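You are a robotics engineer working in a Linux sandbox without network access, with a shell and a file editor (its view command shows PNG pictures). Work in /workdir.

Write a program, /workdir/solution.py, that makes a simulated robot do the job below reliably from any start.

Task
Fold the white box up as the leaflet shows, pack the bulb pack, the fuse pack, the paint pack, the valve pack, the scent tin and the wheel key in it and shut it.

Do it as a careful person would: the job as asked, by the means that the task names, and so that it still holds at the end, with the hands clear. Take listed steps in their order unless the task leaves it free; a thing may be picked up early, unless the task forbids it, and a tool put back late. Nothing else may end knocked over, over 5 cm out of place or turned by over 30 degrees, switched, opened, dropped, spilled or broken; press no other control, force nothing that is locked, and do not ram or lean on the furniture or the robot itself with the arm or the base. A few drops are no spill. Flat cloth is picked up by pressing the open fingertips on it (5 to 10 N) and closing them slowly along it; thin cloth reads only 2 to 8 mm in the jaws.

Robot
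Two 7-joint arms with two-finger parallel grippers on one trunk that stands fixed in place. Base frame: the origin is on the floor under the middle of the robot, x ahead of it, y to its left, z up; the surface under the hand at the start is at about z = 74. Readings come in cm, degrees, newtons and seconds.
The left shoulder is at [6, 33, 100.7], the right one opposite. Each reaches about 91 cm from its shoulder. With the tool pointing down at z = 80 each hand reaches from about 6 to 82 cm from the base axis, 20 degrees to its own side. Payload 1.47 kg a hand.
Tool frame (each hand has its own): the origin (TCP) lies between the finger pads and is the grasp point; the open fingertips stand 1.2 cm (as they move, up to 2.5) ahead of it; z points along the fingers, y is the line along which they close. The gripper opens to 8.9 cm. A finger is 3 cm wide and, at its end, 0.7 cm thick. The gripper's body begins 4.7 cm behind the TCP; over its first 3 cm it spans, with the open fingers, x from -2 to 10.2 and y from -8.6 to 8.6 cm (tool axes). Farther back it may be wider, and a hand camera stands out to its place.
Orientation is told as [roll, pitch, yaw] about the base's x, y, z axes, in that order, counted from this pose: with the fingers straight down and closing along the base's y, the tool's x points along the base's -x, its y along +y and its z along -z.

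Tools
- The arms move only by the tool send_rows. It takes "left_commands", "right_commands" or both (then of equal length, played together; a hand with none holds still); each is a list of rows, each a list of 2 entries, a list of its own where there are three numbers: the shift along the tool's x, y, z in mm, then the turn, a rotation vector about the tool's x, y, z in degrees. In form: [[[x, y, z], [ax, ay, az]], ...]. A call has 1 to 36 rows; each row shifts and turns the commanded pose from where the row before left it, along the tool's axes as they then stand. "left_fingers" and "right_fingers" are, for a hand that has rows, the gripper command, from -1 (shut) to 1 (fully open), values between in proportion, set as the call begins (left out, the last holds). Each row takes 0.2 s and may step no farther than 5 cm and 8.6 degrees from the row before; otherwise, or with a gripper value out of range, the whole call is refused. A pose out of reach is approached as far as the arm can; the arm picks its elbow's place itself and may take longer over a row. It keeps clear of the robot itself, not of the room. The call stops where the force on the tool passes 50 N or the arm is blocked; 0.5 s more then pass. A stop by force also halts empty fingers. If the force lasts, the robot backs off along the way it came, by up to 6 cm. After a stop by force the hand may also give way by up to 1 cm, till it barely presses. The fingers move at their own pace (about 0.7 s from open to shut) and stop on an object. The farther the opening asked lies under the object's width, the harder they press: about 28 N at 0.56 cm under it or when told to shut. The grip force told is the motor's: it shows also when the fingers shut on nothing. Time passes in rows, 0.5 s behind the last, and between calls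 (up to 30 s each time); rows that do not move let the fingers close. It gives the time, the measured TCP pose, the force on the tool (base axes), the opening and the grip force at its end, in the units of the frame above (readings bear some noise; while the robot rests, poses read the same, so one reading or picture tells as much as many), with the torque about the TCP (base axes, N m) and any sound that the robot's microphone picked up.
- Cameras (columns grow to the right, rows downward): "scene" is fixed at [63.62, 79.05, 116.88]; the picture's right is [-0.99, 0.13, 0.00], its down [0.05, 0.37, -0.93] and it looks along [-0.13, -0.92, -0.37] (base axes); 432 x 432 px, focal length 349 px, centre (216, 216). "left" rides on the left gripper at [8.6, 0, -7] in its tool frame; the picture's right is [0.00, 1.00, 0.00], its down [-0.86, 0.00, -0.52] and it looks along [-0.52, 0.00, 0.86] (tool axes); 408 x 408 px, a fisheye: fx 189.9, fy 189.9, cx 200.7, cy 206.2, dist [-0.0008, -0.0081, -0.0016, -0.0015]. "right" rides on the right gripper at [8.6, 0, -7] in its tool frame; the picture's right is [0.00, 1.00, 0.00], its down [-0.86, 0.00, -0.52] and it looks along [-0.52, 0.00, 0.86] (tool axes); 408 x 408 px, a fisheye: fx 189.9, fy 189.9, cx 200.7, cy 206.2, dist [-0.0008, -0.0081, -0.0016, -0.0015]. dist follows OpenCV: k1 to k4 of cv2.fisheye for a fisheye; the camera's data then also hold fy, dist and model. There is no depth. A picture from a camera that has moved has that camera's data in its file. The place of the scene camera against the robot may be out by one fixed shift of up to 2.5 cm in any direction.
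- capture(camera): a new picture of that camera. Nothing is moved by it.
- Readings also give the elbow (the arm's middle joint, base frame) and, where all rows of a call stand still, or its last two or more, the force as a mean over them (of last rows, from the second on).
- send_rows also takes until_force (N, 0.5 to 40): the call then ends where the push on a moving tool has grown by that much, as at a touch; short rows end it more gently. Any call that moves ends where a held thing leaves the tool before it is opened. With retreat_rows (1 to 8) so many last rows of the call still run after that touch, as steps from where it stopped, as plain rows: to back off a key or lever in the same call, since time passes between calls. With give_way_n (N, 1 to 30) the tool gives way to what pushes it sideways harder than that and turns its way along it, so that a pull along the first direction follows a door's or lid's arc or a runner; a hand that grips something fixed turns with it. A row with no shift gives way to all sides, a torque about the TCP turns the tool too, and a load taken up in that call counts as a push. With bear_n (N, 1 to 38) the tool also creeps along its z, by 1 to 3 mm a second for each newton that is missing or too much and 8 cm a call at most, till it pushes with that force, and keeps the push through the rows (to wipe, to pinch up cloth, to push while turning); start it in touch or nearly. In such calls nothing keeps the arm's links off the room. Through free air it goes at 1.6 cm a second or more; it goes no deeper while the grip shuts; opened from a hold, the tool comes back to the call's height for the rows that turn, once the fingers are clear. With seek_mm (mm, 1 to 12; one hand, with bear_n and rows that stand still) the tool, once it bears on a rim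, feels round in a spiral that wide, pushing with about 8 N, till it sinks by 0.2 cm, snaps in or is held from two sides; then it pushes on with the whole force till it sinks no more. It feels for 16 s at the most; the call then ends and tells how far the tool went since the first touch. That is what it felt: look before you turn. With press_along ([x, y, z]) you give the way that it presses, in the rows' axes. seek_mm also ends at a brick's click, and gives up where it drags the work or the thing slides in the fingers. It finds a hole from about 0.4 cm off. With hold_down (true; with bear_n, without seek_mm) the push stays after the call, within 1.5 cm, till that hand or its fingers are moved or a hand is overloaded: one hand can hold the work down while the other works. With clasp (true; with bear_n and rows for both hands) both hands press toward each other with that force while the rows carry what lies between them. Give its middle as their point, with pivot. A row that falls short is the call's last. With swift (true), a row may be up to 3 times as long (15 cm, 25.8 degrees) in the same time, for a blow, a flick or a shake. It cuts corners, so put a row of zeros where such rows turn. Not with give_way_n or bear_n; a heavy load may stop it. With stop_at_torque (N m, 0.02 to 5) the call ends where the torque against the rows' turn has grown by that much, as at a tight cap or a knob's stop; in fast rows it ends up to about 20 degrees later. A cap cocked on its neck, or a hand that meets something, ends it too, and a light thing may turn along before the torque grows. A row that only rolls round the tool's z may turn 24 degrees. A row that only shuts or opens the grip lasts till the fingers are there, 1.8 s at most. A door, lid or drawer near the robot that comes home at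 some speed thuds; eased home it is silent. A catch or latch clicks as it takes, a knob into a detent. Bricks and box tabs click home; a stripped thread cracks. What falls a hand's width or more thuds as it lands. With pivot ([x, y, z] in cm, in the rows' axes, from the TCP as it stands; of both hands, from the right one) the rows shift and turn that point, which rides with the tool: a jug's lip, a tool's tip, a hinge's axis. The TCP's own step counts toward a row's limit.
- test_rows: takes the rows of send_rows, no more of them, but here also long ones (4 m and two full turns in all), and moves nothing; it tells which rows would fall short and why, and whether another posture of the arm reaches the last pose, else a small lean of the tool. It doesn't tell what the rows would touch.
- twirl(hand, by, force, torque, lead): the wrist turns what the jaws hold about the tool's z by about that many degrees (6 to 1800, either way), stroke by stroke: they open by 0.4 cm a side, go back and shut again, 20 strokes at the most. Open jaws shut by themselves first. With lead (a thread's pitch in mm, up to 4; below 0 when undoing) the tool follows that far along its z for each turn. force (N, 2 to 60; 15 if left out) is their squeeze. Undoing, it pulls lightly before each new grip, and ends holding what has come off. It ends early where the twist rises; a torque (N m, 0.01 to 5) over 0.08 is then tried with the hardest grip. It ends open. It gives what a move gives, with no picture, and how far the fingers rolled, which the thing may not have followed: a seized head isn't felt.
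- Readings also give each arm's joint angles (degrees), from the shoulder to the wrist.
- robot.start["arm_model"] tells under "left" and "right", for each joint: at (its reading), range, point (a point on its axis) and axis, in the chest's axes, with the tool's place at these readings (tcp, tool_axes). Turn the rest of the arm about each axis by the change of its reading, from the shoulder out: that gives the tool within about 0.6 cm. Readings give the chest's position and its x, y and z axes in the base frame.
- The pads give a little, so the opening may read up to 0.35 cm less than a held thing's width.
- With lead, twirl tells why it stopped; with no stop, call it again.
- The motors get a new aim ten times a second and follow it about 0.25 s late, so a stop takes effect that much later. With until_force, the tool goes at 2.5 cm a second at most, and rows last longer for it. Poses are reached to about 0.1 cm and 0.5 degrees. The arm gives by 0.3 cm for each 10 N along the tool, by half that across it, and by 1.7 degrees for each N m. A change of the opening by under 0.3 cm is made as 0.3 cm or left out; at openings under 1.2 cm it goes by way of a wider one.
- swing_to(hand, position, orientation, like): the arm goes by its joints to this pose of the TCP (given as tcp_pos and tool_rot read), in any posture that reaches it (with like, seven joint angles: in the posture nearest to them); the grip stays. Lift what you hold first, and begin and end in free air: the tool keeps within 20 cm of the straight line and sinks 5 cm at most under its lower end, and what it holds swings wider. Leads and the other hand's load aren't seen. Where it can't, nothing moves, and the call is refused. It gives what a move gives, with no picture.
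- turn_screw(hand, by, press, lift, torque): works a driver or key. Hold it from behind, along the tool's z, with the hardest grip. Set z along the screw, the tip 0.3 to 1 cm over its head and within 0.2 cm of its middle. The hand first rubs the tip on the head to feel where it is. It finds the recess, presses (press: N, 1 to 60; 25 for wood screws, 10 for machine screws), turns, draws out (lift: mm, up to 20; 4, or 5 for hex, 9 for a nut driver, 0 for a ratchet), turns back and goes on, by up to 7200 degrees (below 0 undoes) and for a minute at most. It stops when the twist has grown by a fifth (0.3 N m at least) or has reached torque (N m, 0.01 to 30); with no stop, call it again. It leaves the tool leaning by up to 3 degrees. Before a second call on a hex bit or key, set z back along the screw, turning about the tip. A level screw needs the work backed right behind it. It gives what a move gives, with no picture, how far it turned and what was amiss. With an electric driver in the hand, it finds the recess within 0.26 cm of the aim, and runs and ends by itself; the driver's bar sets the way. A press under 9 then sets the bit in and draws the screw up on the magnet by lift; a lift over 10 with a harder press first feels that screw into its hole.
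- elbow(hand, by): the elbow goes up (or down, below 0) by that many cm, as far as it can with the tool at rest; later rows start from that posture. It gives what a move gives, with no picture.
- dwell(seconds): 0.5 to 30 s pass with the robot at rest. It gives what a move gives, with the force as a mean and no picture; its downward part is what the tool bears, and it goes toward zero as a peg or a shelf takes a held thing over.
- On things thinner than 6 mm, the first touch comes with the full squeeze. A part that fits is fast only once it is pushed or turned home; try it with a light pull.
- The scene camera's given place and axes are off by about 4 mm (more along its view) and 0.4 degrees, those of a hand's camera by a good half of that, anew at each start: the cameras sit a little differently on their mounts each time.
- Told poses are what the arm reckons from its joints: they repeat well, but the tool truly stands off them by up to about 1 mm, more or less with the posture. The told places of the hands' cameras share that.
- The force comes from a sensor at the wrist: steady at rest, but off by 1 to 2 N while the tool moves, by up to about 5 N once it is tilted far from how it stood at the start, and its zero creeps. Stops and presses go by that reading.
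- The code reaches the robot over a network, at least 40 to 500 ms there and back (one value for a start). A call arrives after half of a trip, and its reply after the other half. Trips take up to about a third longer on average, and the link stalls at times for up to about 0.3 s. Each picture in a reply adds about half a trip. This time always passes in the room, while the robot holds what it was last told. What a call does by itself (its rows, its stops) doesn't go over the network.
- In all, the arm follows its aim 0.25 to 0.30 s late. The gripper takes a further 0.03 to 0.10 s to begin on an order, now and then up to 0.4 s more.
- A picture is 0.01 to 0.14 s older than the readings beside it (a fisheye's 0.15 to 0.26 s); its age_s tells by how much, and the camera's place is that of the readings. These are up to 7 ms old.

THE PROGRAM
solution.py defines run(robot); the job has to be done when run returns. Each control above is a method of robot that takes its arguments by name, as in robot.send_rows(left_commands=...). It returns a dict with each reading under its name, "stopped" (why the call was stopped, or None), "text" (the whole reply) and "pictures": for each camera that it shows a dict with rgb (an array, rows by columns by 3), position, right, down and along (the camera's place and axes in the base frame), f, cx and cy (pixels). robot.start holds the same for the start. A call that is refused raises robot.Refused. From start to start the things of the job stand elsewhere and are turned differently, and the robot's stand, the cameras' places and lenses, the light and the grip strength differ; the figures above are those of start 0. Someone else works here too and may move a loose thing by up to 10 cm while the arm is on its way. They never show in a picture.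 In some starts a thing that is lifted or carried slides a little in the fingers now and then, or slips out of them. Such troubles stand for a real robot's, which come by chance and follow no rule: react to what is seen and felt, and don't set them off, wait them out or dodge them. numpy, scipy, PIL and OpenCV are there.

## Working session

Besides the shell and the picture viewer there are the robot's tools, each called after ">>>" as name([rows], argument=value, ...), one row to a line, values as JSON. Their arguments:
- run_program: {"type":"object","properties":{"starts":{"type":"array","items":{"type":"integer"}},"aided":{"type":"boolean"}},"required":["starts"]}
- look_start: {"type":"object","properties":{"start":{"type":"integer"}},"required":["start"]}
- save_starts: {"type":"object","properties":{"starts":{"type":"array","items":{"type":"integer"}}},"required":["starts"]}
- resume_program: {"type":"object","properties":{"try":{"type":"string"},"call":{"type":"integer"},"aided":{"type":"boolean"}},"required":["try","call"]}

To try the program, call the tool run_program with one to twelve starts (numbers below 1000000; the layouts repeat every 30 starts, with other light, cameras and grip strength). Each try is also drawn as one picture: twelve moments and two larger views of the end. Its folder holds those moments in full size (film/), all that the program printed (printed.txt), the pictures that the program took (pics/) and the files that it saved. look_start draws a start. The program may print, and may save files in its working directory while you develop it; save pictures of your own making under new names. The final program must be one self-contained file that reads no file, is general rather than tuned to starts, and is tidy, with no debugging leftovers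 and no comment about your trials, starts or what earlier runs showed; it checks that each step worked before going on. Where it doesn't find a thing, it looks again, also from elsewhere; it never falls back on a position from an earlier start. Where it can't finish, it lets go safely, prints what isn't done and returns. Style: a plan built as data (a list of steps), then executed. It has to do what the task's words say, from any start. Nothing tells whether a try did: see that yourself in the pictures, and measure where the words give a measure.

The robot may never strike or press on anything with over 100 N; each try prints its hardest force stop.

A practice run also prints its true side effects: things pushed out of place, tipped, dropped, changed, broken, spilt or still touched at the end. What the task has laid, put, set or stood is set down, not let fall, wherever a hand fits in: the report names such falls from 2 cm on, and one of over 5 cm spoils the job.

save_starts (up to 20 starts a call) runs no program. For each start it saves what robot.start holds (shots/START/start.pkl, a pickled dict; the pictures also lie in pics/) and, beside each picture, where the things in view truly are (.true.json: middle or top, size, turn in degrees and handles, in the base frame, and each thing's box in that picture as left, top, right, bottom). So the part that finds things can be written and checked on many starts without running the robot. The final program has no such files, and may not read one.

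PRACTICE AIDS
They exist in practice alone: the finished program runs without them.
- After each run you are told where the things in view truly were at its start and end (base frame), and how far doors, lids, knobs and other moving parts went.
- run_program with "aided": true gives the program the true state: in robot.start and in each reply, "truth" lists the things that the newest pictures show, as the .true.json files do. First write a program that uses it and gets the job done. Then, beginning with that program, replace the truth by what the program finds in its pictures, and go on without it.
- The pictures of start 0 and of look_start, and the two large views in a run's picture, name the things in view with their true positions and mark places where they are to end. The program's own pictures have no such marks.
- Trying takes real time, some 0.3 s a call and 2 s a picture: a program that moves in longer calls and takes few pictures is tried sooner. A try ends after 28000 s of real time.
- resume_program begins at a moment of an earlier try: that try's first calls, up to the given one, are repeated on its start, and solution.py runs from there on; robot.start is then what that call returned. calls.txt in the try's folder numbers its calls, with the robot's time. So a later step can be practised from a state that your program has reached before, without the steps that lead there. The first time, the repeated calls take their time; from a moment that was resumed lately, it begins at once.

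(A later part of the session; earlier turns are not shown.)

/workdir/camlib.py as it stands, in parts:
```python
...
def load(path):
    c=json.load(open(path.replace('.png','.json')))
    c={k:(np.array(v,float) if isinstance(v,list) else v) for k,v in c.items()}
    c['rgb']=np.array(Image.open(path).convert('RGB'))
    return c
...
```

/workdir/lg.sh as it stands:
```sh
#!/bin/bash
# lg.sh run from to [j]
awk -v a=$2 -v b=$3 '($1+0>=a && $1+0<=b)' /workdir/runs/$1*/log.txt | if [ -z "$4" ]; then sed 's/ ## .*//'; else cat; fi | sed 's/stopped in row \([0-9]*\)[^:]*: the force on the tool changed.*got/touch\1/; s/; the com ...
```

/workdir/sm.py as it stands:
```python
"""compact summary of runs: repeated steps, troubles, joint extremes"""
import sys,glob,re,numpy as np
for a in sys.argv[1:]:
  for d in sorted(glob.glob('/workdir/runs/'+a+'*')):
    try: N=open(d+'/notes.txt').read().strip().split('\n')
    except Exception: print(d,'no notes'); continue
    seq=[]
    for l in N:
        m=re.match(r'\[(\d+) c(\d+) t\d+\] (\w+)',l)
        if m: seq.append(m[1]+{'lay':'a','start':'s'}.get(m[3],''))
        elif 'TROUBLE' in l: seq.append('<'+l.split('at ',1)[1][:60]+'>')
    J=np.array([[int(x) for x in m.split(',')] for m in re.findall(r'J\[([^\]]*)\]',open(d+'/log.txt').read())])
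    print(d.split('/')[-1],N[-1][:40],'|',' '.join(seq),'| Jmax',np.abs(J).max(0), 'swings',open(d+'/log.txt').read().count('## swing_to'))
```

>>> run_program(starts=[31,44,49,36,37,38,39,40], aided=true)

```text
start 31: the program ran to its end; ended at 1141 s after 537 calls; force stops 0; side effects: none; picture: runs/056_start31/film.png
truly, at the start (base frame, cm): white box middle [62.6, -14.9, 74.1], turned -6.0 degrees; bulb pack middle [80.9, -36.2, 75.7], turned -39.0 degrees; white box inside top [62.6, -14.8, 74.3], turned -6.0 degrees; fuse pack middle [68.1, -47.3, 75.0], turned 18.0 degrees; paint pack middle [52.2, -49.0, 75.3], turned 111.0 degrees; valve pack middle [57.4, 39.4, 75.1], turned -100.0 degrees; scent tin middle [81.6, 18.1, 75.3], turned -147.0 degrees; wheel key middle [48.2, 5.9, 75.8], turned -166.0 degrees; white box left lid wing middle [53.3, 7.1, 74.1], turned to 0.0 degrees (shut 90.0, open 0.0); white box left back ear middle [51.2, -3.2, 74.1], turned to 0.0 degrees (shut 90.0, open 0.0); white box lid flap middle [65.8, 15.1, 74.1], turned to 0.0 degrees (shut 90.0, open 0.0); white box left front ear middle [49.0, -24.3, 74.1], turned to -0.0 degrees (shut 90.0, open 0.0); white box lid middle [64.8, 5.6, 74.1], turned to 0.0 degrees (shut 90.0, open 0.0); white box left side middle [50.1, -13.6, 74.1], turned to 0.0 degrees (shut 90.0, open 0.0); white box back wall middle [63.7, -4.4, 74.1], turned to -0.0 degrees (shut 90.0, open 0.0); white box wall top middle [61.2, -28.2, 74.1], turned to -0.0 degrees (shut 90.0, open 0.0)
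truly, at the end (base frame, cm): white box inside top [57.9, -8.8, 74.3], turned 0.0 degrees; white box wall top middle [57.9, -16.8, 79.0], turned to 89.2 degrees (shut 90.0, open 0.0); white box front wall middle [57.9, -17.2, 76.6], turned to 89.4 degrees (shut 90.0, open 0.0); white box inner wall middle [57.9, -16.4, 76.6], turned to 89.9 degrees (shut 90.0, open 0.0); white box left side middle [47.7, -8.9, 76.6], turned to 89.6 degrees (shut 90.0, open 0.0); white box left lid wing middle [48.2, -8.5, 76.8], turned to 89.5 degrees (shut 90.0, open 0.0); white box lid flap middle [57.9, -16.0, 76.3], turned to 84.7 degrees (shut 90.0, open 0.0); white box lid middle [57.9, -8.3, 78.6], turned to 94.9 degrees (shut 90.0, open 0.0); white box back wall middle [57.9, -0.7, 76.6], turned to 87.5 degrees (shut 90.0, open 0.0); white box right lid wing middle [67.5, -8.5, 76.8], turned to 92.8 degrees (shut 90.0, open 0.0); white box right side middle [68.0, -9.0, 76.6], turned to 89.6 degrees (shut 90.0, open 0.0)
truly, parts that move: white box left lid wing turns from 90 (shut) to 0 (open) degrees: 0 at the start, 0 to 149.8 on the way, 89.5 at the end; white box left back ear turns from 90 (shut) to 0 (open) degrees: 0 at the start, -7.6 to 139.5 on the way, 89.4 at the end; white box lid flap turns from 90 (shut) to 0 (open) degrees: 0 at the start, 0 to 105.2 on the way, 84.7 at the end; white box left front ear turns from 90 (shut) to 0 (open) degrees: -0 at the start, -7.6 to 138.9 on the way, 89.6 at the end; white box lid turns from 90 (shut) to 0 (open) degrees: 0 at the start, -1.5 to 94.9 on the way, 94.9 at the end; white box left side turns from 90 (shut) to 0 (open) degrees: 0 at the start, 0 to 138.2 on the way, 89.6 at the end; white box back wall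 turns from 90 (shut) to 0 (open) degrees: -0 at the start, -1.1 to 90.5 on the way, 87.5 at the end; white box wall top turns from 90 (shut) to 0 (open) degrees: -0 at the start, -0 to 98.4 on the way, 89.2 at the end
ALL DONE t=1141 troubles 0

start 44: the program ran to its end; ended at 1109 s after 554 calls; force stops 0; side effects: none; picture: runs/056_start44/film.png
truly, at the start (base frame, cm): white box middle [50.1, 5.3, 74.1], turned 178.0 degrees; bulb pack middle [66.3, -34.0, 75.7], turned -81.0 degrees; white box inside top [50.1, 5.1, 74.3], turned 178.0 degrees; fuse pack middle [52.0, -43.1, 75.0], turned -97.0 degrees; paint pack middle [40.9, -45.3, 75.3], turned 106.0 degrees; valve pack middle [43.5, 29.8, 75.1], turned -173.0 degrees; scent tin middle [57.1, 46.4, 75.3], turned 168.0 degrees; wheel key middle [37.7, 37.2, 75.8], turned -81.0 degrees; white box lid flap middle [49.2, -25.0, 74.1], turned to 0.0 degrees (shut 90.0, open 0.0); white box lid middle [49.5, -15.4, 74.1], turned to 0.0 degrees (shut 90.0, open 0.0); white box left lid wing middle [61.1, -16.0, 74.1], turned to 0.0 degrees (shut 90.0, open 0.0); white box right front ear middle [37.9, 16.4, 74.1], turned to -0.0 degrees (shut 90.0, open 0.0); white box front wall middle [50.4, 15.8, 74.1], turned to -0.0 degrees (shut 90.0, open 0.0); white box wall top middle [50.5, 18.6, 74.1], turned to -0.0 degrees (shut 90.0, open 0.0); white box inner wall middle [50.6, 21.3, 74.1], turned to 0.0 degrees (shut 90.0, open 0.0); white box right side middle [37.6, 5.6, 74.1], turned to 0.0 degrees (shut 90.0, open 0.0)
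truly, at the end (base frame, cm): white box inside top [42.9, 9.0, 74.3], turned 180.0 degrees; white box wall top middle [43.0, 17.0, 79.0], turned to 88.3 degrees (shut 90.0, open 0.0); white box front wall middle [43.0, 17.3, 76.6], turned to 89.4 degrees (shut 90.0, open 0.0); white box inner wall middle [43.0, 16.6, 76.6], turned to 90.9 degrees (shut 90.0, open 0.0); white box lid flap middle [43.0, 16.2, 76.4], turned to 85.0 degrees (shut 90.0, open 0.0); white box lid middle [42.9, 8.4, 78.7], turned to 94.7 degrees (shut 90.0, open 0.0); white box left lid wing middle [52.6, 8.6, 76.8], turned to 92.4 degrees (shut 90.0, open 0.0); white box left side middle [53.1, 9.1, 76.6], turned to 89.6 degrees (shut 90.0, open 0.0); white box right side middle [32.8, 9.2, 76.6], turned to 89.6 degrees (shut 90.0, open 0.0); white box back wall middle [42.9, 0.9, 76.6], turned to 87.5 degrees (shut 90.0, open 0.0); leaflet middle [82.0, 7.0, 87.3], turned -81.0 degrees
truly, parts that move: white box lid flap turns from 90 (shut) to 0 (open) degrees: 0 at the start, 0 to 103.3 on the way, 85 at the end; white box lid turns from 90 (shut) to 0 (open) degrees: 0 at the start, -1.5 to 94.7 on the way, 94.7 at the end; white box left lid wing turns from 90 (shut) to 0 (open) degrees: 0 at the start, 0 to 155.6 on the way, 92.4 at the end; white box right front ear turns from 90 (shut) to 0 (open) degrees: -0 at the start, -8 to 140.7 on the way, 89.6 at the end; white box front wall turns from 90 (shut) to 0 (open) degrees: -0 at the start, -0 to 90.6 on the way, 89.4 at the end; white box wall top turns from 90 (shut) to 0 (open) degrees: -0 at the start, -0 to 98.4 on the way, 88.3 at the end; white box inner wall turns from 90 (shut) to 0 (open) degrees: 0 at the start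, 0 to 109.2 on the way, 90.9 at the end; white box right side turns from 90 (shut) to 0 (open) degrees: 0 at the start, 0 to 138.4 on the way, 89.6 at the end
ALL DONE t=1109 troubles 1

start 49: the program ran to its end; ended at 1241 s after 594 calls; force stops 0; side effects: none; picture: runs/056_start49/film.png
truly, at the start (base frame, cm): white box middle [46.3, 3.4, 74.1], turned 25.0 degrees; bulb pack middle [54.0, -30.8, 75.7], turned 76.0 degrees; white box inside top [46.2, 3.6, 74.3], turned 25.0 degrees; fuse pack middle [63.4, -30.5, 75.0], turned -142.0 degrees; paint pack middle [43.9, -29.4, 75.3], turned 114.0 degrees; valve pack middle [77.3, 48.8, 75.1], turned 103.0 degrees; scent tin middle [44.2, 53.0, 75.3], turned -117.0 degrees; wheel key middle [43.4, 40.2, 75.8], turned 105.0 degrees; white box left front ear middle [39.6, -11.7, 74.1], turned to -0.0 degrees (shut 90.0, open 0.0); white box wall top middle [52.0, -8.6, 74.1], turned to -0.0 degrees (shut 90.0, open 0.0); white box inner wall middle [53.2, -11.0, 74.1], turned to -0.0 degrees (shut 90.0, open 0.0); white box front wall middle [50.8, -6.1, 74.1], turned to -0.0 degrees (shut 90.0, open 0.0); white box right lid wing middle [47.8, 27.3, 74.1], turned to 0.0 degrees (shut 90.0, open 0.0); white box lid middle [37.5, 22.1, 74.1], turned to -0.0 degrees (shut 90.0, open 0.0); white box left side middle [35.0, -2.0, 74.1], turned to 0.0 degrees (shut 90.0, open 0.0); white box lid flap middle [33.3, 30.7, 74.1], turned to 0.0 degrees (shut 90.0, open 0.0)
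truly, at the end (base frame, cm): white box middle [42.9, -9.0, 74.1], turned 0.0 degrees; white box inside top [42.9, -8.8, 74.3], turned 0.0 degrees; white box wall top middle [43.0, -16.8, 79.0], turned to 87.9 degrees (shut 90.0, open 0.0); white box front wall middle [43.0, -17.1, 76.6], turned to 89.4 degrees (shut 90.0, open 0.0); white box inner wall middle [43.0, -16.4, 76.6], turned to 91.3 degrees (shut 90.0, open 0.0); white box lid flap middle [43.0, -16.0, 76.3], turned to 85.1 degrees (shut 90.0, open 0.0); white box lid middle [42.9, -8.3, 78.6], turned to 94.6 degrees (shut 90.0, open 0.0); white box right lid wing middle [52.5, -8.5, 76.8], turned to 94.0 degrees (shut 90.0, open 0.0); white box right side middle [53.1, -8.9, 76.6], turned to 89.6 degrees (shut 90.0, open 0.0); white box left side middle [32.8, -9.0, 76.6], turned to 89.6 degrees (shut 90.0, open 0.0); white box back wall middle [42.9, -0.7, 76.6], turned to 87.9 degrees (shut 90.0, open 0.0)
truly, parts that move: white box left front ear turns from 90 (shut) to 0 (open) degrees: -0 at the start, -1.4 to 137.8 on the way, 89.6 at the end; white box wall top turns from 90 (shut) to 0 (open) degrees: -0 at the start, -0 to 99 on the way, 87.9 at the end; white box inner wall turns from 90 (shut) to 0 (open) degrees: -0 at the start, -0 to 109.2 on the way, 91.3 at the end; white box front wall turns from 90 (shut) to 0 (open) degrees: -0 at the start, -0 to 91.7 on the way, 89.4 at the end; white box right lid wing turns from 90 (shut) to 0 (open) degrees: 0 at the start, 0 to 157.4 on the way, 94 at the end; white box lid turns from 90 (shut) to 0 (open) degrees: -0 at the start, -1.6 to 94.6 on the way, 94.6 at the end; white box left side turns from 90 (shut) to 0 (open) degrees: 0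 at the start, 0 to 134.9 on the way, 89.6 at the end; white box lid flap turns from 90 (shut) to 0 (open) degrees: 0 at the start, 0 to 106.6 on the way, 85.1 at the end
ALL DONE t=1241 troubles 1

start 36: the program ran to its end; ended at 1360 s after 704 calls; force stops 1, the hardest at 59 N; side effects: none; picture: runs/056_start36/film.png
truly, at the start (base frame, cm): white box middle [61.3, 2.9, 74.1], turned -23.0 degrees; bulb pack middle [68.7, -33.4, 75.7], turned -169.0 degrees; white box inside top [61.3, 3.1, 74.3], turned -23.0 degrees; fuse pack middle [49.6, -23.8, 75.0], turned 19.0 degrees; paint pack middle [54.1, -40.2, 75.3], turned 73.0 degrees; valve pack middle [65.2, 52.1, 75.1], turned -35.0 degrees; scent tin middle [71.4, 36.8, 75.3], turned 44.0 degrees; wheel key middle [48.5, 43.8, 75.8], turned -66.0 degrees; white box left lid wing middle [58.9, 26.7, 74.1], turned to 0.0 degrees (shut 90.0, open 0.0); white box inner wall middle [55.0, -11.8, 74.1], turned to 0.0 degrees (shut 90.0, open 0.0); white box left front ear middle [45.5, -2.0, 74.1], turned to -0.0 degrees (shut 90.0, open 0.0); white box wall top middle [56.0, -9.3, 74.1], turned to -0.0 degrees (shut 90.0, open 0.0); white box lid flap middle [73.2, 30.7, 74.1], turned to 0.0 degrees (shut 90.0, open 0.0); white box lid middle [69.4, 21.9, 74.1], turned to 0.0 degrees (shut 90.0, open 0.0); white box left back ear middle [53.9, 17.5, 74.1], turned to 0.0 degrees (shut 90.0, open 0.0); white box front wall middle [57.1, -6.8, 74.1], turned to -0.0 degrees (shut 90.0, open 0.0)
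truly, at the end (base frame, cm): white box middle [53.2, 6.5, 74.1], turned 20.0 degrees; bulb pack middle [59.7, 4.4, 76.0], turned 110.0 degrees; white box inside top [53.1, 6.6, 74.3], turned 20.0 degrees; fuse pack middle [51.6, 7.7, 75.3], turned -160.0 degrees; paint pack middle [47.9, 1.2, 75.6], turned -70.0 degrees; valve pack middle [53.7, 2.6, 75.4], turned -70.0 degrees; scent tin middle [57.6, 9.6, 75.6], turned -13.0 degrees; wheel key middle [46.2, 6.5, 76.1], turned -149.0 degrees; white box left lid wing middle [37.0, 22.1, 78.7], turned to 89.2 degrees (shut 90.0, open 0.0); white box lid middle [46.2, 25.3, 76.8], turned to -21.9 degrees (shut 90.0, open 0.0); white box lid flap middle [43.2, 33.4, 79.1], turned to 55.4 degrees (shut 90.0, open 0.0); white box right lid wing middle [56.7, 29.5, 77.7], turned to 26.5 degrees (shut 90.0, open 0.0); white box left back ear middle [43.3, 11.5, 76.6], turned to 82.4 degrees (shut 90.0, open 0.0); white box back wall middle [49.6, 16.1, 75.2], turned to 26.1 degrees (shut 90.0, open 0.0); white box right back ear middle [57.4, 16.7, 76.6], turned to 82.4 degrees (shut 90.0, open 0.0); white box left side middle [43.6, 2.9, 76.6], turned to 89.2 degrees (shut 90.0, open 0.0)
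truly, parts that move: white box left lid wing turns from 90 (shut) to 0 (open) degrees: 0 at the start, 0 to 149.6 on the way, 89.2 at the end; white box inner wall turns from 90 (shut) to 0 (open) degrees: 0 at the start, 0 to 109.1 on the way, 90.6 at the end; white box left front ear turns from 90 (shut) to 0 (open) degrees: -0 at the start, -9.3 to 140.4 on the way, 89.6 at the end; white box wall top turns from 90 (shut) to 0 (open) degrees: -0 at the start, -0 to 98.6 on the way, 89.1 at the end; white box lid flap turns from 90 (shut) to 0 (open) degrees: 0 at the start, 0 to 105.4 on the way, 55.4 at the end; white box lid turns from 90 (shut) to 0 (open) degrees: 0 at the start, -41.4 to 9.4 on the way, -21.9 at the end; white box left back ear turns from 90 (shut) to 0 (open) degrees: 0 at the start, -9.2 to 140.9 on the way, 82.4 at the end; white box front wall turns from 90 (shut) to 0 (open) degrees: -0 at the start, -0 to 91.8 on the way, 89.4 at the end
ALL DONE t=1360 troubles 8

start 37: the program ran to its end; ended at 1080 s after 541 calls; force stops 0; side effects: none; picture: runs/056_start37/film.png
truly, at the start (base frame, cm): white box middle [57.3, -21.2, 74.1], turned 0.0 degrees; bulb pack middle [42.4, -41.3, 75.7], turned -30.0 degrees; white box inside top [57.3, -21.0, 74.3], turned 0.0 degrees; fuse pack middle [70.6, -40.9, 75.0], turned 107.0 degrees; paint pack middle [81.1, -46.0, 75.3], turned -165.0 degrees; valve pack middle [69.5, 29.3, 75.1], turned -23.0 degrees; scent tin middle [51.7, 23.0, 75.3], turned 63.0 degrees; wheel key middle [42.0, 18.7, 75.8], turned 20.0 degrees; white box left lid wing middle [45.7, -0.3, 74.1], turned to 0.0 degrees (shut 90.0, open 0.0); white box lid flap middle [57.3, 9.0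, 74.1], turned to 0.0 degrees (shut 90.0, open 0.0); white box lid middle [57.3, -0.6, 74.1], turned to 0.0 degrees (shut 90.0, open 0.0); white box left back ear middle [44.7, -10.7, 74.1], turned to 0.0 degrees (shut 90.0, open 0.0); white box back wall middle [57.3, -10.6, 74.1], turned to -0.0 degrees (shut 90.0, open 0.0); white box right lid wing middle [68.8, -0.3, 74.1], turned to 0.0 degrees (shut 90.0, open 0.0); white box left side middle [44.7, -21.2, 74.1], turned to 0.0 degrees (shut 90.0, open 0.0); white box right back ear middle [69.8, -10.7, 74.1], turned to 0.0 degrees (shut 90.0, open 0.0)
truly, at the end (base frame, cm): white box inside top [47.8, -8.8, 74.3], turned 0.0 degrees; white box wall top middle [47.9, -16.8, 79.0], turned to 89.0 degrees (shut 90.0, open 0.0); white box front wall middle [47.9, -17.2, 76.6], turned to 89.4 degrees (shut 90.0, open 0.0); white box inner wall middle [47.9, -16.5, 76.6], turned to 90.2 degrees (shut 90.0, open 0.0); white box lid flap middle [47.9, -16.0, 76.3], turned to 85.3 degrees (shut 90.0, open 0.0); white box lid middle [47.8, -8.3, 78.6], turned to 94.4 degrees (shut 90.0, open 0.0); white box left side middle [37.7, -9.1, 76.6], turned to 89.6 degrees (shut 90.0, open 0.0); white box right lid wing middle [57.5, -8.5, 76.8], turned to 92.7 degrees (shut 90.0, open 0.0); white box right side middle [58.0, -8.9, 76.6], turned to 89.6 degrees (shut 90.0, open 0.0); white box back wall middle [47.8, -0.8, 76.6], turned to 88.0 degrees (shut 90.0, open 0.0)
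truly, parts that move: white box left lid wing turns from 90 (shut) to 0 (open) degrees: 0 at the start, 0 to 150.4 on the way, 89.8 at the end; white box lid flap turns from 90 (shut) to 0 (open) degrees: 0 at the start, 0 to 107.3 on the way, 85.3 at the end; white box lid turns from 90 (shut) to 0 (open) degrees: 0 at the start, -1.7 to 94.4 on the way, 94.4 at the end; white box left back ear turns from 90 (shut) to 0 (open) degrees: 0 at the start, -10.2 to 141.6 on the way, 89.4 at the end; white box back wall turns from 90 (shut) to 0 (open) degrees: -0 at the start, -0 to 90.5 on the way, 88 at the end; white box right lid wing turns from 90 (shut) to 0 (open) degrees: 0 at the start, -0.1 to 155.1 on the way, 92.7 at the end; white box left side turns from 90 (shut) to 0 (open) degrees: 0 at the start, 0 to 139.4 on the way, 89.6 at the end; white box right back ear turns from 90 (shut) to 0 (open) degrees: 0 at the start, -9.4 to 142.6 on the way, 89.4 at the end
ALL DONE t=1080 troubles 0

start 38: the program ran to its end; ended at 1150 s after 565 calls; force stops 0; side effects: none; picture: runs/056_start38/film.png
truly, at the start (base frame, cm): white box middle [58.1, -1.5, 74.1], turned 2.0 degrees; bulb pack middle [64.9, -37.2, 75.7], turned 72.0 degrees; white box inside top [58.1, -1.3, 74.3], turned 2.0 degrees; fuse pack middle [79.7, -39.0, 75.0], turned 17.0 degrees; paint pack middle [74.9, -28.5, 75.3], turned 149.0 degrees; valve pack middle [82.7, 43.5, 75.1], turned 165.0 degrees; scent tin middle [59.6, 41.0, 75.3], turned -165.0 degrees; wheel key middle [53.2, 46.5, 75.8], turned 174.0 degrees; white box left lid wing middle [45.7, 18.9, 74.1], turned to 0.0 degrees (shut 90.0, open 0.0); white box left back ear middle [45.1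, 8.5, 74.1], turned to 0.0 degrees (shut 90.0, open 0.0); white box lid middle [57.2, 19.1, 74.1], turned to 0.0 degrees (shut 90.0, open 0.0); white box back wall middle [57.7, 9.1, 74.1], turned to -0.0 degrees (shut 90.0, open 0.0); white box lid flap middle [56.8, 28.7, 74.1], turned to 0.0 degrees (shut 90.0, open 0.0); white box left side middle [45.5, -2.0, 74.1], turned to 0.0 degrees (shut 90.0, open 0.0); white box right lid wing middle [68.8, 19.9, 74.1], turned to 0.0 degrees (shut 90.0, open 0.0); white box right back ear middle [70.2, 9.5, 74.1], turned to 0.0 degrees (shut 90.0, open 0.0)
truly, at the end (base frame, cm): white box inside top [57.8, -8.6, 74.3], turned 0.0 degrees; white box wall top middle [57.9, -16.7, 79.0], turned to 88.8 degrees (shut 90.0, open 0.0); white box front wall middle [57.9, -17.0, 76.6], turned to 89.4 degrees (shut 90.0, open 0.0); white box inner wall middle [57.9, -16.3, 76.6], turned to 90.4 degrees (shut 90.0, open 0.0); white box left side middle [47.7, -8.9, 76.6], turned to 89.7 degrees (shut 90.0, open 0.0); white box lid flap middle [57.9, -15.8, 76.3], turned to 84.7 degrees (shut 90.0, open 0.0); white box lid middle [57.8, -8.1, 78.6], turned to 94.9 degrees (shut 90.0, open 0.0); white box back wall middle [57.8, -0.5, 76.6], turned to 87.5 degrees (shut 90.0, open 0.0); white box right lid wing middle [67.5, -8.3, 76.8], turned to 90.3 degrees (shut 90.0, open 0.0); white box right side middle [68.0, -8.8, 76.6], turned to 89.7 degrees (shut 90.0, open 0.0)
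truly, parts that move: white box left lid wing turns from 90 (shut) to 0 (open) degrees: 0 at the start, 0 to 150.5 on the way, 89.9 at the end; white box left back ear turns from 90 (shut) to 0 (open) degrees: 0 at the start, -6.1 to 144.4 on the way, 89.5 at the end; white box lid turns from 90 (shut) to 0 (open) degrees: 0 at the start, -1.5 to 94.9 on the way, 94.9 at the end; white box back wall turns from 90 (shut) to 0 (open) degrees: -0 at the start, -0.5 to 90.5 on the way, 87.5 at the end; white box lid flap turns from 90 (shut) to 0 (open) degrees: 0 at the start, 0 to 102.8 on the way, 84.7 at the end; white box left side turns from 90 (shut) to 0 (open) degrees: 0 at the start, 0 to 137.4 on the way, 89.7 at the end; white box right lid wing turns from 90 (shut) to 0 (open) degrees: 0 at the start, 0 to 151.8 on the way, 90.3 at the end; white box right back ear turns from 90 (shut) to 0 (open) degrees: 0 at the start, -8.1 to 140.8 on the way, 89.4 at the end
ALL DONE t=1150 troubles 1

start 39: the program ran to its end; ended at 1204 s after 604 calls; force stops 0; side effects: none; picture: runs/056_start39/film.png
truly, at the start (base frame, cm): white box middle [61.4, 8.6, 74.1], turned -11.0 degrees; bulb pack middle [63.4, -23.0, 75.7], turned -13.0 degrees; white box inside top [61.4, 8.7, 74.3], turned -11.0 degrees; fuse pack middle [50.6, -13.9, 75.0], turned -40.0 degrees; paint pack middle [50.7, -31.6, 75.3], turned 141.0 degrees; valve pack middle [46.2, 34.3, 75.1], turned -74.0 degrees; scent tin middle [69.0, 52.9, 75.3], turned -2.0 degrees; wheel key middle [54.8, 41.0, 75.8], turned 71.0 degrees; white box left back ear middle [51.0, 21.2, 74.1], turned to 0.0 degrees (shut 90.0, open 0.0); white box inner wall middle [58.4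, -7.2, 74.1], turned to 0.0 degrees (shut 90.0, open 0.0); white box left front ear middle [47.0, 0.3, 74.1], turned to -0.0 degrees (shut 90.0, open 0.0); white box wall top middle [58.9, -4.5, 74.1], turned to -0.0 degrees (shut 90.0, open 0.0); white box left lid wing middle [53.9, 31.3, 74.1], turned to 0.0 degrees (shut 90.0, open 0.0); white box front wall middle [59.4, -1.8, 74.1], turned to -0.0 degrees (shut 90.0, open 0.0); white box left side middle [49.0, 10.9, 74.1], turned to 0.0 degrees (shut 90.0, open 0.0); white box back wall middle [63.3, 19.0, 74.1], turned to -0.0 degrees (shut 90.0, open 0.0)
truly, at the end (base frame, cm): white box inside top [52.8, -8.9, 74.3], turned 0.0 degrees; white box wall top middle [52.8, -16.9, 79.0], turned to 88.5 degrees (shut 90.0, open 0.0); white box front wall middle [52.8, -17.3, 76.6], turned to 89.4 degrees (shut 90.0, open 0.0); white box inner wall middle [52.8, -16.5, 76.6], turned to 90.6 degrees (shut 90.0, open 0.0); white box lid flap middle [52.8, -16.1, 76.3], turned to 85.8 degrees (shut 90.0, open 0.0); white box lid middle [52.8, -8.4, 78.6], turned to 94.1 degrees (shut 90.0, open 0.0); white box left lid wing middle [43.1, -8.6, 76.8], turned to 89.9 degrees (shut 90.0, open 0.0); white box left side middle [42.7, -9.0, 76.6], turned to 89.6 degrees (shut 90.0, open 0.0); white box right lid wing middle [62.5, -8.7, 76.8], turned to 92.3 degrees (shut 90.0, open 0.0); white box right side middle [63.0, -9.1, 76.6], turned to 89.6 degrees (shut 90.0, open 0.0); white box back wall middle [52.9, -0.9, 76.6], turned to 88.4 degrees (shut 90.0, open 0.0)
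truly, parts that move: white box left back ear turns from 90 (shut) to 0 (open) degrees: 0 at the start, -10.5 to 142.5 on the way, 89.5 at the end; white box inner wall turns from 90 (shut) to 0 (open) degrees: 0 at the start, 0 to 108.8 on the way, 90.6 at the end; white box left front ear turns from 90 (shut) to 0 (open) degrees: -0 at the start, -10.6 to 137.9 on the way, 89.6 at the end; white box wall top turns from 90 (shut) to 0 (open) degrees: -0 at the start, -0 to 97.9 on the way, 88.5 at the end; white box left lid wing turns from 90 (shut) to 0 (open) degrees: 0 at the start, 0 to 150.5 on the way, 89.9 at the end; white box front wall turns from 90 (shut) to 0 (open) degrees: -0 at the start, -0 to 90.6 on the way, 89.4 at the end; white box left side turns from 90 (shut) to 0 (open) degrees: 0 at the start, 0 to 139.6 on the way, 89.6 at the end; white box back wall turns from 90 (shut) to 0 (open) degrees: -0 at the start, -0 to 90.5 on the way, 88.4 at the end
ALL DONE t=1204 troubles 1

start 40: the program ran to its end; ended at 1171 s after 506 calls; force stops 0; side effects: none; picture: runs/056_start40/film.png
truly, at the start (base frame, cm): white box middle [56.3, -14.6, 74.1], turned -23.0 degrees; bulb pack middle [69.8, -34.7, 75.7], turned -73.0 degrees; white box inside top [56.4, -14.5, 74.3], turned -23.0 degrees; fuse pack middle [51.5, -41.6, 75.0], turned 131.0 degrees; paint pack middle [69.7, -43.1, 75.3], turned -24.0 degrees; valve pack middle [53.5, 29.4, 75.1], turned -110.0 degrees; scent tin middle [62.0, 37.1, 75.3], turned -103.0 degrees; wheel key middle [69.0, 36.2, 75.8], turned -168.0 degrees; white box left lid wing middle [54.0, 9.2, 74.1], turned to 0.0 degrees (shut 90.0, open 0.0); white box left back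 ear middle [49.0, 0.0, 74.1], turned to 0.0 degrees (shut 90.0, open 0.0); white box lid middle [64.5, 4.3, 74.1], turned to 0.0 degrees (shut 90.0, open 0.0); white box lid flap middle [68.3, 13.1, 74.1], turned to 0.0 degrees (shut 90.0, open 0.0); white box left side middle [44.8, -9.6, 74.1], turned to 0.0 degrees (shut 90.0, open 0.0); white box back wall middle [60.5, -4.9, 74.1], turned to -0.0 degrees (shut 90.0, open 0.0)
truly, at the end (base frame, cm): white box inside top [47.8, -8.8, 74.3], turned 0.0 degrees; white box wall top middle [47.8, -16.8, 79.0], turned to 89.5 degrees (shut 90.0, open 0.0); white box front wall middle [47.8, -17.2, 76.6], turned to 89.4 degrees (shut 90.0, open 0.0); white box inner wall middle [47.8, -16.5, 76.6], turned to 89.7 degrees (shut 90.0, open 0.0); white box lid flap middle [47.8, -16.0, 76.4], turned to 85.2 degrees (shut 90.0, open 0.0); white box lid middle [47.8, -8.3, 78.6], turned to 94.5 degrees (shut 90.0, open 0.0); white box left lid wing middle [38.1, -8.6, 76.8], turned to 89.8 degrees (shut 90.0, open 0.0); white box left side middle [37.6, -9.0, 76.6], turned to 89.6 degrees (shut 90.0, open 0.0); white box right lid wing middle [57.4, -8.5, 76.8], turned to 93.6 degrees (shut 90.0, open 0.0); white box right side middle [57.9, -8.9, 76.6], turned to 89.6 degrees (shut 90.0, open 0.0); white box back wall middle [47.7, -0.7, 76.6], turned to 87.7 degrees (shut 90.0, open 0.0)
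truly, parts that move: white box left lid wing turns from 90 (shut) to 0 (open) degrees: 0 at the start, 0 to 150.4 on the way, 89.8 at the end; white box left back ear turns from 90 (shut) to 0 (open) degrees: 0 at the start, -7.6 to 141.8 on the way, 89.4 at the end; white box lid turns from 90 (shut) to 0 (open) degrees: 0 at the start, -1.7 to 94.5 on the way, 94.5 at the end; white box lid flap turns from 90 (shut) to 0 (open) degrees: 0 at the start, 0 to 104.2 on the way, 85.2 at the end; white box left side turns from 90 (shut) to 0 (open) degrees: 0 at the start, 0 to 138.1 on the way, 89.6 at the end; white box back wall turns from 90 (shut) to 0 (open) degrees: -0 at the start, -0 to 90.5 on the way, 87.7 at the end; white box left front ear turns from 90 (shut) to 0 (open) degrees: -0 at the start, -7.7 to 141.9 on the way, 89.6 at the end; white box front wall turns from 90 (shut) to 0 (open) degrees: -0 at the start, -0 to 90.6 on the way, 89.4 at the end
ALL DONE t=1171 troubles 0
```

```bash
cd /workdir; python sm.py 056; grep -v confirm runs/056_start36/notes.txt | awk '/^\[1[3-9]/{p=1} p' | cut -c1-210
```

```text
056_start31 ALL DONE | 0 1 2a 2 3s 3 4 5 6 7a 7 8 9 10 11a 11s 11 12 13 14s 14 15 16 17 18 19 20 21 22 | Jmax [ 73  66 120 173 117  89 158] swings 8
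056_start36 ALL DONE | 0 1 2a 2a 2 3s 3 4 5 6 7 8a 8 9 10 11s 11 12 13 14s 14 15 16 <418: a thing slipped out of the fingers> 17 17 18 <472: a thing slipped out of the fingers> 19 <482: the fingers met something at the valve pack> 19 19 <513: a thing slipped out of the fingers> 19 19 20 21 <595: the arm was stopped: stopped in row 7 (left hand): the > 22 22 22 22 <686: the box is not to be made out> 22 <692: the fingers did not land on the card> <698: a pose is out of reach> 22 | Jmax [118  58  81 175 118 104 165] swings 22
056_start37 ALL DONE | 0 1 2a 2a 2 3s 3 4 5 6 7 8 9 10 11s 11 12a 12 13 14s 14 15 16 17 18 19 20 21 22 | Jmax [106  64 116 176 110  87 156] swings 14
056_start38 ALL DONE | 0 1 2a 2 3s 3 4 5 6 7a 7 8 9 10 11a 11s 11 12 13 14s 14 15 16 17 18 <441: a thing slipped out of the fingers> 19 19 20 21 22 | Jmax [ 68  64 113 172 116  82 158] swings 9
056_start39 ALL DONE | 0 1 2a 2a 2 3s 3 4 5 6 7 8a 8 9 10 11s 11 12 13 14s 14 15 16 17 18 19 <504: a thing slipped out of the fingers> 20 20 21 22 | Jmax [ 78  54  48 174 118  80 164] swings 18
056_start40 ALL DONE | 0 1 2a 2a 2 3s 3 4 5 6 7 8a 8 9 10 11s 11 12 13 14s 14 15 16 17 18 19 20 21 22 | Jmax [106  54 117 178 112  90 160] swings 14
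056_start44 ALL DONE | 0 <29: the wheel key is not in the grip> 1 1 2a 2a 2 3s 3 4 5 6 7 8a 8 9 10 11s 11 12 13 14a 14s 14 15 16 17 18 19 20 21 22 | Jmax [136  69 110 181 107 103 160] swings 18
056_start49 ALL DONE | 0 <17: the bulb pack is not in the grip> 1 1 2a 2a 2 3s 3 4 5 6 7a 7 8a 8 9 10 11s 11 12 13 14a 14s 14 15 16 17 18 19 20 21 22 | Jmax [123  66 128 178 104 100 164] swings 19
[13 c355 t694] fold the flap in ag0.59 (6.4 -8.3 450.6) FL=55
[14 c372 t727] start the back wall ag0.56 (6.5 -8.4 450.5) BW=19/20 FL=57/57 nW=85
[14 c387 t764] raise the back wall ag0.59 (6.5 -8.3 450.4) BW=42 nBE=84/85 nW=84/89
[15 c396 t780] pull the box onto th ag0.61 (11.6 -8.9 89.8) 
[16 c411 t810] pack the bulb pack ag0.64 (11.6 -8.9 89.8) fBE=84 in:b
  TROUBLE at 418: a thing slipped out of the fingers
[17 c432 t843] pack the fuse pack ag0.70 (11.6 -8.9 89.8) fW=93/91 in:b
[17 c447 t882] pack the fuse pack ag0.65 (11.7 -8.8 89.8)  in:b,f
[18 c464 t916] pack the paint pack ag0.65 (11.7 -8.8 89.8)  in:p,b,f
  TROUBLE at 472: a thing slipped out of the fingers
[19 c477 t940] pack the valve pack ag0.67 (11.7 -8.9 89.8)  in:p,b,f
  TROUBLE at 482: the fingers met something at the valve pack
[19 c496 t965] pack the valve pack ag0.48 (11.4 -12.5 82.5) ERR[ 0.04 -0.82] -0.5 tilt0 BW=38 FL=74/57 in:p,b,f
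[19 c505 t981] pull the box onto th ag0.49 (11.6 -8.9 89.7) FL=78/57 nBE=80/82 nW=88 in:p,b,f
  TROUBLE at 513: a thing slipped out of the fingers
[19 c518 t1003] pack the valve pack ag0.48 (11.6 -8.9 89.7) fBE=78 nW=94 in:p,b,f
[19 c536 t1038] pack the valve pack ag0.51 (11.6 -8.9 89.6) fW=89 in:p,v,b,f
[20 c551 t1072] pack the scent tin ag0.49 (11.6 -8.9 89.6) FL=83/57 fBE=83 in:b,p,v,s,f
[21 c585 t1128] pack the wheel key ag0.62 (11.6 -8.9 89.6) BW=34 fW=87/26 in:w,b,p,v,s,f
  !! 595 stopped in row 7 (left hand): the force on the tool passed its limit at 59 N (the readings are from after the stop); the commanded pose is now the measured one
  TROUBLE at 595: the arm was stopped: stopped in row 7 (left hand): the force on the tool passed its limit at 59 N (the readings are from after the stop); the commanded pose is now the measured one
[22 c608 t1174] shut the lid ag0.08 (4.8 10.1 86.8) ERR[ -0.42 -15.83] -25.2 tilt31 BW=91/57 LID=70/-8 FL=84/78 fW=91/26 in:w,b,p,v,s,f
[22 c627 t1213] pull the box onto th ag0.08 (6.5 19.0 72.9) ERR[ -4.23 -15.36] -25.1 tilt31 FL=79/76 fW=88/26 in:w,b,p,v,s,f
[22 c650 t1255] pull the box onto th ag0.10 (5.5 12.2 78.8) ERR[ -2.77 -15.97] -25.2 tilt31 BW=86/59 LID=76/-9 FL=91/74 fBE=86/87 fW=94/26 nBE=81/87 in:w,b,p,v,s,f
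[22 c669 t1292] pull the box onto th ag0.11 (8.3 18.4 79.8) ERR[ -2.45 -16.  ] -25.2 tilt30 BW=91/59 LID=71/-7 FL=95/71 in:w,b,p,v,s,f
  TROUBLE (look) at 686: the box is not to be made out
[22 c686 t1323] pull the box onto th ag0.09 (11.5 -9.0 90.0) ERR[  0.4 -16.5] -25.0 tilt30  in:w,b,p,v,s,f
  TROUBLE at 692: the fingers did not land on the card
  !! 698 left hand out of reach, approached as far as the arm can: row 11 (row 11: the arm is stretched; short by 0.4 cm and 1.0 degrees)
  TROUBLE (look) at 698: a pose is out of reach
[22 c698 t1351] shut the lid ag0.41 (8.8 14.8 33.5) ERR[-3.15  8.33] -76.5 tilt0 BW=88/26 LID=89/-22 FL=100/55 fBE=86/82 nBE=81/82 in:w,b,p,v,s,f
ALL DONE
```

View /workdir/runs/056_start36/film.png

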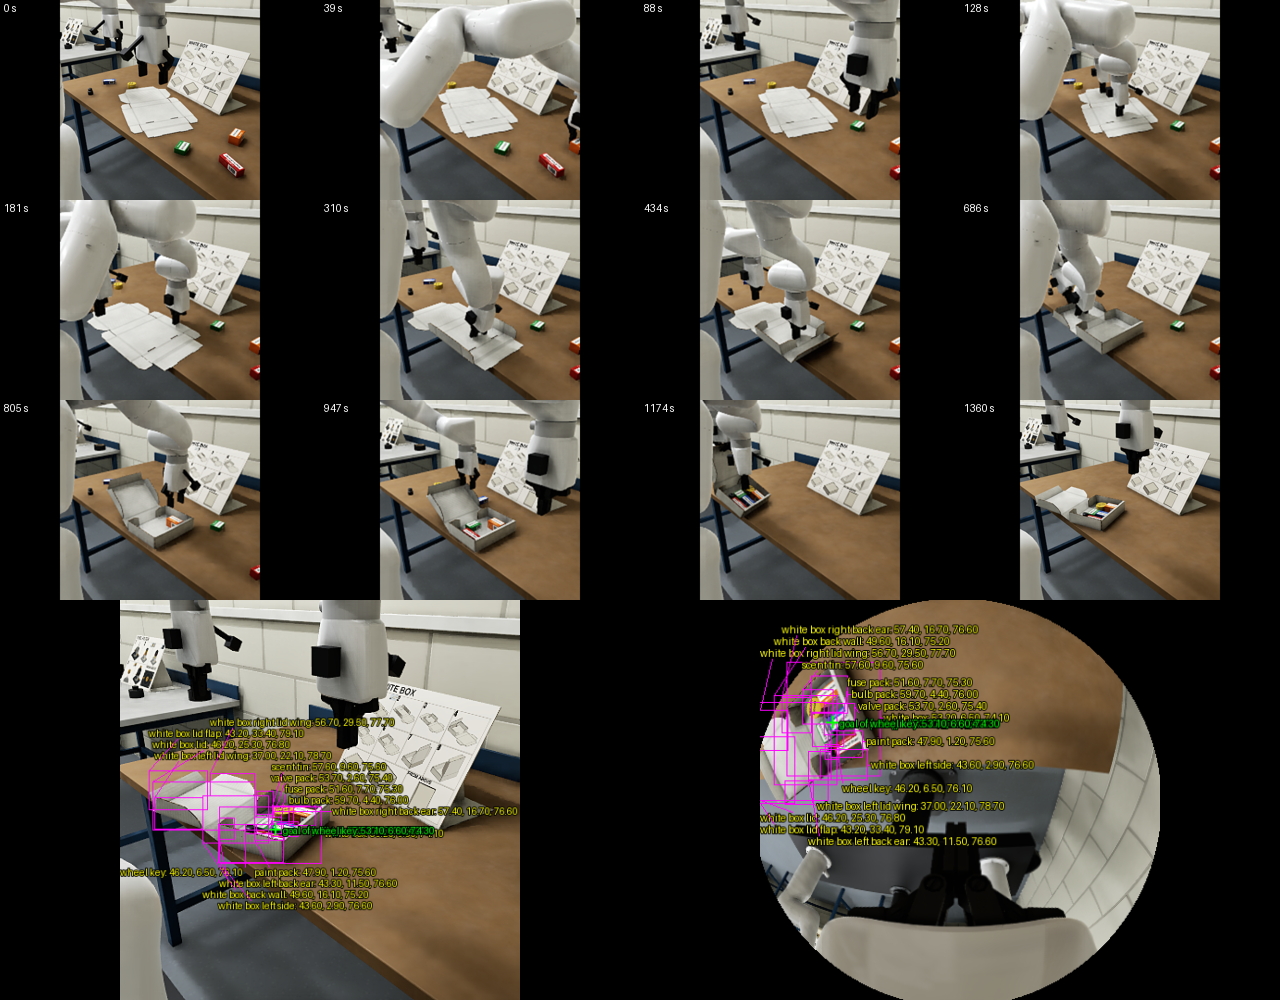

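```bash
cd /workdir; W=260 ./lg.sh 056_start36 466 516 | grep -v capture | sed -E 's/ \| r\*? p.*g[0-9.]+\/[0-9.]+//' ; W=260 ./lg.sh 056_start36 586 600 | grep -v capture; python - <<'EOF'
import pickle
D=pickle.load(open('runs/056_start36/dev.pkl','rb'))
for l in D['looks']:
    if l['call'] in (464,477,496,518): print(l['call'],l['T']['valve pack']['centre'],l['T']['valve pack']['yaw'],l['truth'],l['after'][:3])
EOF
```

```text
466 t=923 l* p[57.89, 56.8, 87.06] F[-0.5, 0.8, -0.2] g6.01/0.1 
468 t=926 l* p[65.08, 52.22, 80.51] F[-0.3, 0.6, -0.1] g6.01/0.1 
469 t=928 l* p[65.08, 52.16, 77.22] F[-0.5, 0.5, 0.3] g6.01/0.1 
470 t=930 l* p[65.14, 52.11, 77.26] F[-0.7, 0.6, 0.2] g3.56/9.9 
471 t=931 l* p[65.07, 52.09, 81.53] F[-0.3, 0.8, -1.0] g3.56/10.9 
472 t=935 l* p[69.81, 3.73, 81.45] F[-0.5, 0.9, 0.1] g3.12/0.1 stopped in row 17 (left hand): the held thing left the tool
473 t=936 l p[69.8, 3.73, 81.45] F[-0.6, 1.2, -0.3] g3.12/0.1 
474 t=937 l* p[69.8, 3.73, 81.45] F[-0.5, 1.1, -0.5] g3.12/0.1 
475 t=940 l* p[48.38, 18.18, 99.97] F[-0.3, 0.8, -0.2] g0.0/22.0 
478 t=944 l p[48.39, 18.17, 99.97] F[-0.6, 0.6, -0.3] g0.0/22.5 
479 t=946 l* p[61.61, 9.63, 86.95] F[-0.4, 1.0, 0.0] g6.01/0.6 
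481 t=948 l* p[70.25, 9.89, 80.4] F[-0.7, 1.0, 1.8] g6.01/0.0 
482 t=950 l* p[70.36, 9.93, 78.32] F[0.4, 1.7, 2.1] g6.01/0.2 touch1
483 t=951 l p[70.27, 9.89, 78.3] F[0.1, 1.6, 2.6] g6.01/0.5 
484 t=952 l* p[64.45, 9.63, 84.77] F[-0.3, 0.9, -0.2] g6.01/0.0 
485 t=955 l* p[48.42, 18.0, 100.05] F[-0.3, 0.9, 0.0] g0.0/21.9 
488 t=959 l* p[51.65, 14.66, 99.96] F[-0.4, 0.7, 0.2] g0.0/21.3 
491 t=962 l* p[40.77, 32.81, 103.82] F[-0.7, 0.9, 0.2] g0.0/21.7 
494 t=965 l* p[61.18, 32.79, 102.12] F[-1.1, 1.0, 0.2] g0.0/22.2 
497 t=969 l p[61.16, 32.78, 102.13] F[-0.8, 1.2, -0.1] g0.0/22.0 
498 t=972 l p[61.17, 32.79, 102.13] F[-0.8, 1.2, 0.0] g0.0/21.8 
499 t=974 l p[61.17, 32.79, 102.13] F[-0.8, 1.2, 0.0] g0.0/21.6 
500 t=975 l p[61.17, 32.79, 102.13] F[-0.9, 1.1, 0.2] g0.0/21.4 
501 t=977 l p[61.17, 32.79, 102.13] F[-1.1, 1.1, 0.2] g0.0/21.8 
502 t=978 l p[61.18, 32.78, 102.13] F[-1.1, 1.0, 0.0] g0.0/21.1 
503 t=981 l* p[48.16, 17.88, 100.02] F[-0.5, 0.6, 0.0] g0.0/21.7 
506 t=985 l p[48.16, 17.87, 100.01] F[-0.6, 0.7, -0.2] g0.0/21.3 
507 t=988 l* p[61.62, 9.08, 86.88] F[-0.6, 0.6, -0.2] g6.01/0.0 
509 t=990 l* p[70.56, 9.84, 80.35] F[-0.6, 0.8, -0.1] g6.01/0.0 
510 t=993 l* p[70.56, 9.98, 77.08] F[-0.4, 0.4, -0.1] g6.01/0.0 
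511 t=995 l* p[70.56, 9.98, 77.08] F[-0.7, 0.7, 0.0] g3.56/10.7 
512 t=996 l* p[70.54, 9.87, 81.33] F[-0.4, 0.8, -1.4] g3.56/11.1 
513 t=998 l* p[69.81, 1.76, 81.38] F[-0.7, 0.5, -0.2] g3.12/0.2 stopped in row 5 (left hand): the held thing left the tool
514 t=998 l* p[69.81, 1.76, 81.38] F[-0.6, 0.8, -0.1] g3.12/0.0 
515 t=999 l p[69.81, 1.77, 81.38] F[-0.5, 0.8, -0.1] g3.12/0.0 
516 t=1003 l* p[48.4, 18.07, 100.04] F[-0.6, 1.0, 0.1] g0.0/20.2 
586 t=1133 l* p[53.23, 27.21, 88.16] F[-0.1, 1.1, -0.7] g6.8/0.1 | r p[61.0, -18.04, 102.12] F[-0.9, -0.8, -0.1] g0.0/23.1 
587 t=1134 l* p[53.15, 19.65, 79.11] F[0.0, 1.6, -0.7] g6.8/0.1 | r p[61.0, -18.06, 102.12] F[-1.0, -0.8, -0.2] g0.0/22.5 
588 t=1137 l p[53.12, 19.68, 79.11] F[-0.2, 1.2, -0.7] g6.8/0.1 | r* p[52.67, -18.29, 83.24] F[-0.4, -0.1, 0.5] g0.0/22.5 
589 t=1139 l p[53.12, 19.67, 79.11] F[0.0, 1.2, -0.6] g6.8/0.0 | r* p[52.66, -18.24, 81.09] F[-0.3, -0.5, 1.6] g0.0/23.1 touch1
590 t=1140 l p[53.11, 19.68, 79.11] F[0.0, 1.0, -0.7] g6.8/0.0 | r* p[52.66, -18.28, 80.95] F[0.0, 0.2, 10.8] g0.0/22.7 
591 t=1141 l p[53.11, 19.68, 79.11] F[0.0, 1.3, -0.6] g6.8/0.0 | r* p[52.65, -18.28, 80.92] F[0.8, 0.5, 13.8] g0.0/22.9 
594 t=1145 l* p[53.65, 4.33, 88.45] F[6.0, 8.8, 10.3] g6.8/0.1 | r p[52.77, -19.02, 80.95] F[0.0, -7.4, 14.6] g0.0/22.6 
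595 t=1147 l* p[54.48, 2.47, 88.37] F[-1.8, 5.4, 5.1] g6.8/0.1 | r p[53.04, -20.08, 81.15] F[-1.5, -2.3, 2.9] g0.0/22.6 stopped in row 7 (left hand): the force on the tool passed its limit at 59 N (the readings are from after the stop)
596 t=1149 l p[54.45, 2.38, 88.02] F[0.8, 2.0, 0.1] g6.8/0.1 | r* p[52.86, -18.18, 86.97] F[0.0, 0.1, 0.5] g0.0/22.5 
597 t=1150 l* p[52.87, 3.3, 87.08] F[-0.8, 2.2, 0.0] g6.8/0.1 | r p[52.84, -18.18, 86.97] F[0.0, 0.0, 0.3] g0.0/22.8 
598 t=1153 l* p[48.35, 18.14, 99.38] F[0.4, 0.9, -1.4] g3.64/18.0 | r* p[47.31, -10.79, 90.98] F[-0.4, -0.1, -0.2] g0.0/22.1 
464 [65.2, 52.1, 75.1] -35.0 {'front wall': 89.4, 'wall top': 89.2, 'inner wall': 89.9, 'lid': -0.0, 'flap': 57.0, 'far wing': 91.4, 'near side': 89.2, 'near front ear': 89.6, 'near back ear': 85.2, 'near wing': 89.3} (np.float64(52.9682570931925), np.float64(-8.842250500404004), np.float64(89.82949558160577))
477 [70.2, 9.9, 75.1] 1.0 {'front wall': 89.4, 'wall top': 89.2, 'inner wall': 89.9, 'flap': 57.0, 'near side': 89.2, 'near front ear': 89.6, 'near back ear': 85.2, 'near wing': 89.3} (np.float64(52.954391166623154), np.float64(-8.865900351816757), np.float64(89.78876283423155))
496 [70.6, 9.9, 75.1] 0.0 {'front wall': 89.4, 'wall top': 89.2, 'inner wall': 89.9, 'lid': -1.8, 'flap': 57.0, 'far side': 89.2, 'far front ear': 89.6, 'near front ear': 89.6} (np.float64(52.736895110623635), np.float64(-12.515928730159729), np.float64(82.54787028366015))
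518 [70.2, 7.6, 75.1] 0.0 {'front wall': 89.4, 'wall top': 88.7, 'inner wall': 90.4, 'flap': 57.0, 'far front ear': 89.6, 'near side': 89.2, 'near front ear': 89.6, 'near back ear': 82.0} (np.float64(52.877196480618416), np.float64(-8.86917967564511), np.float64(89.67117194462617))
```

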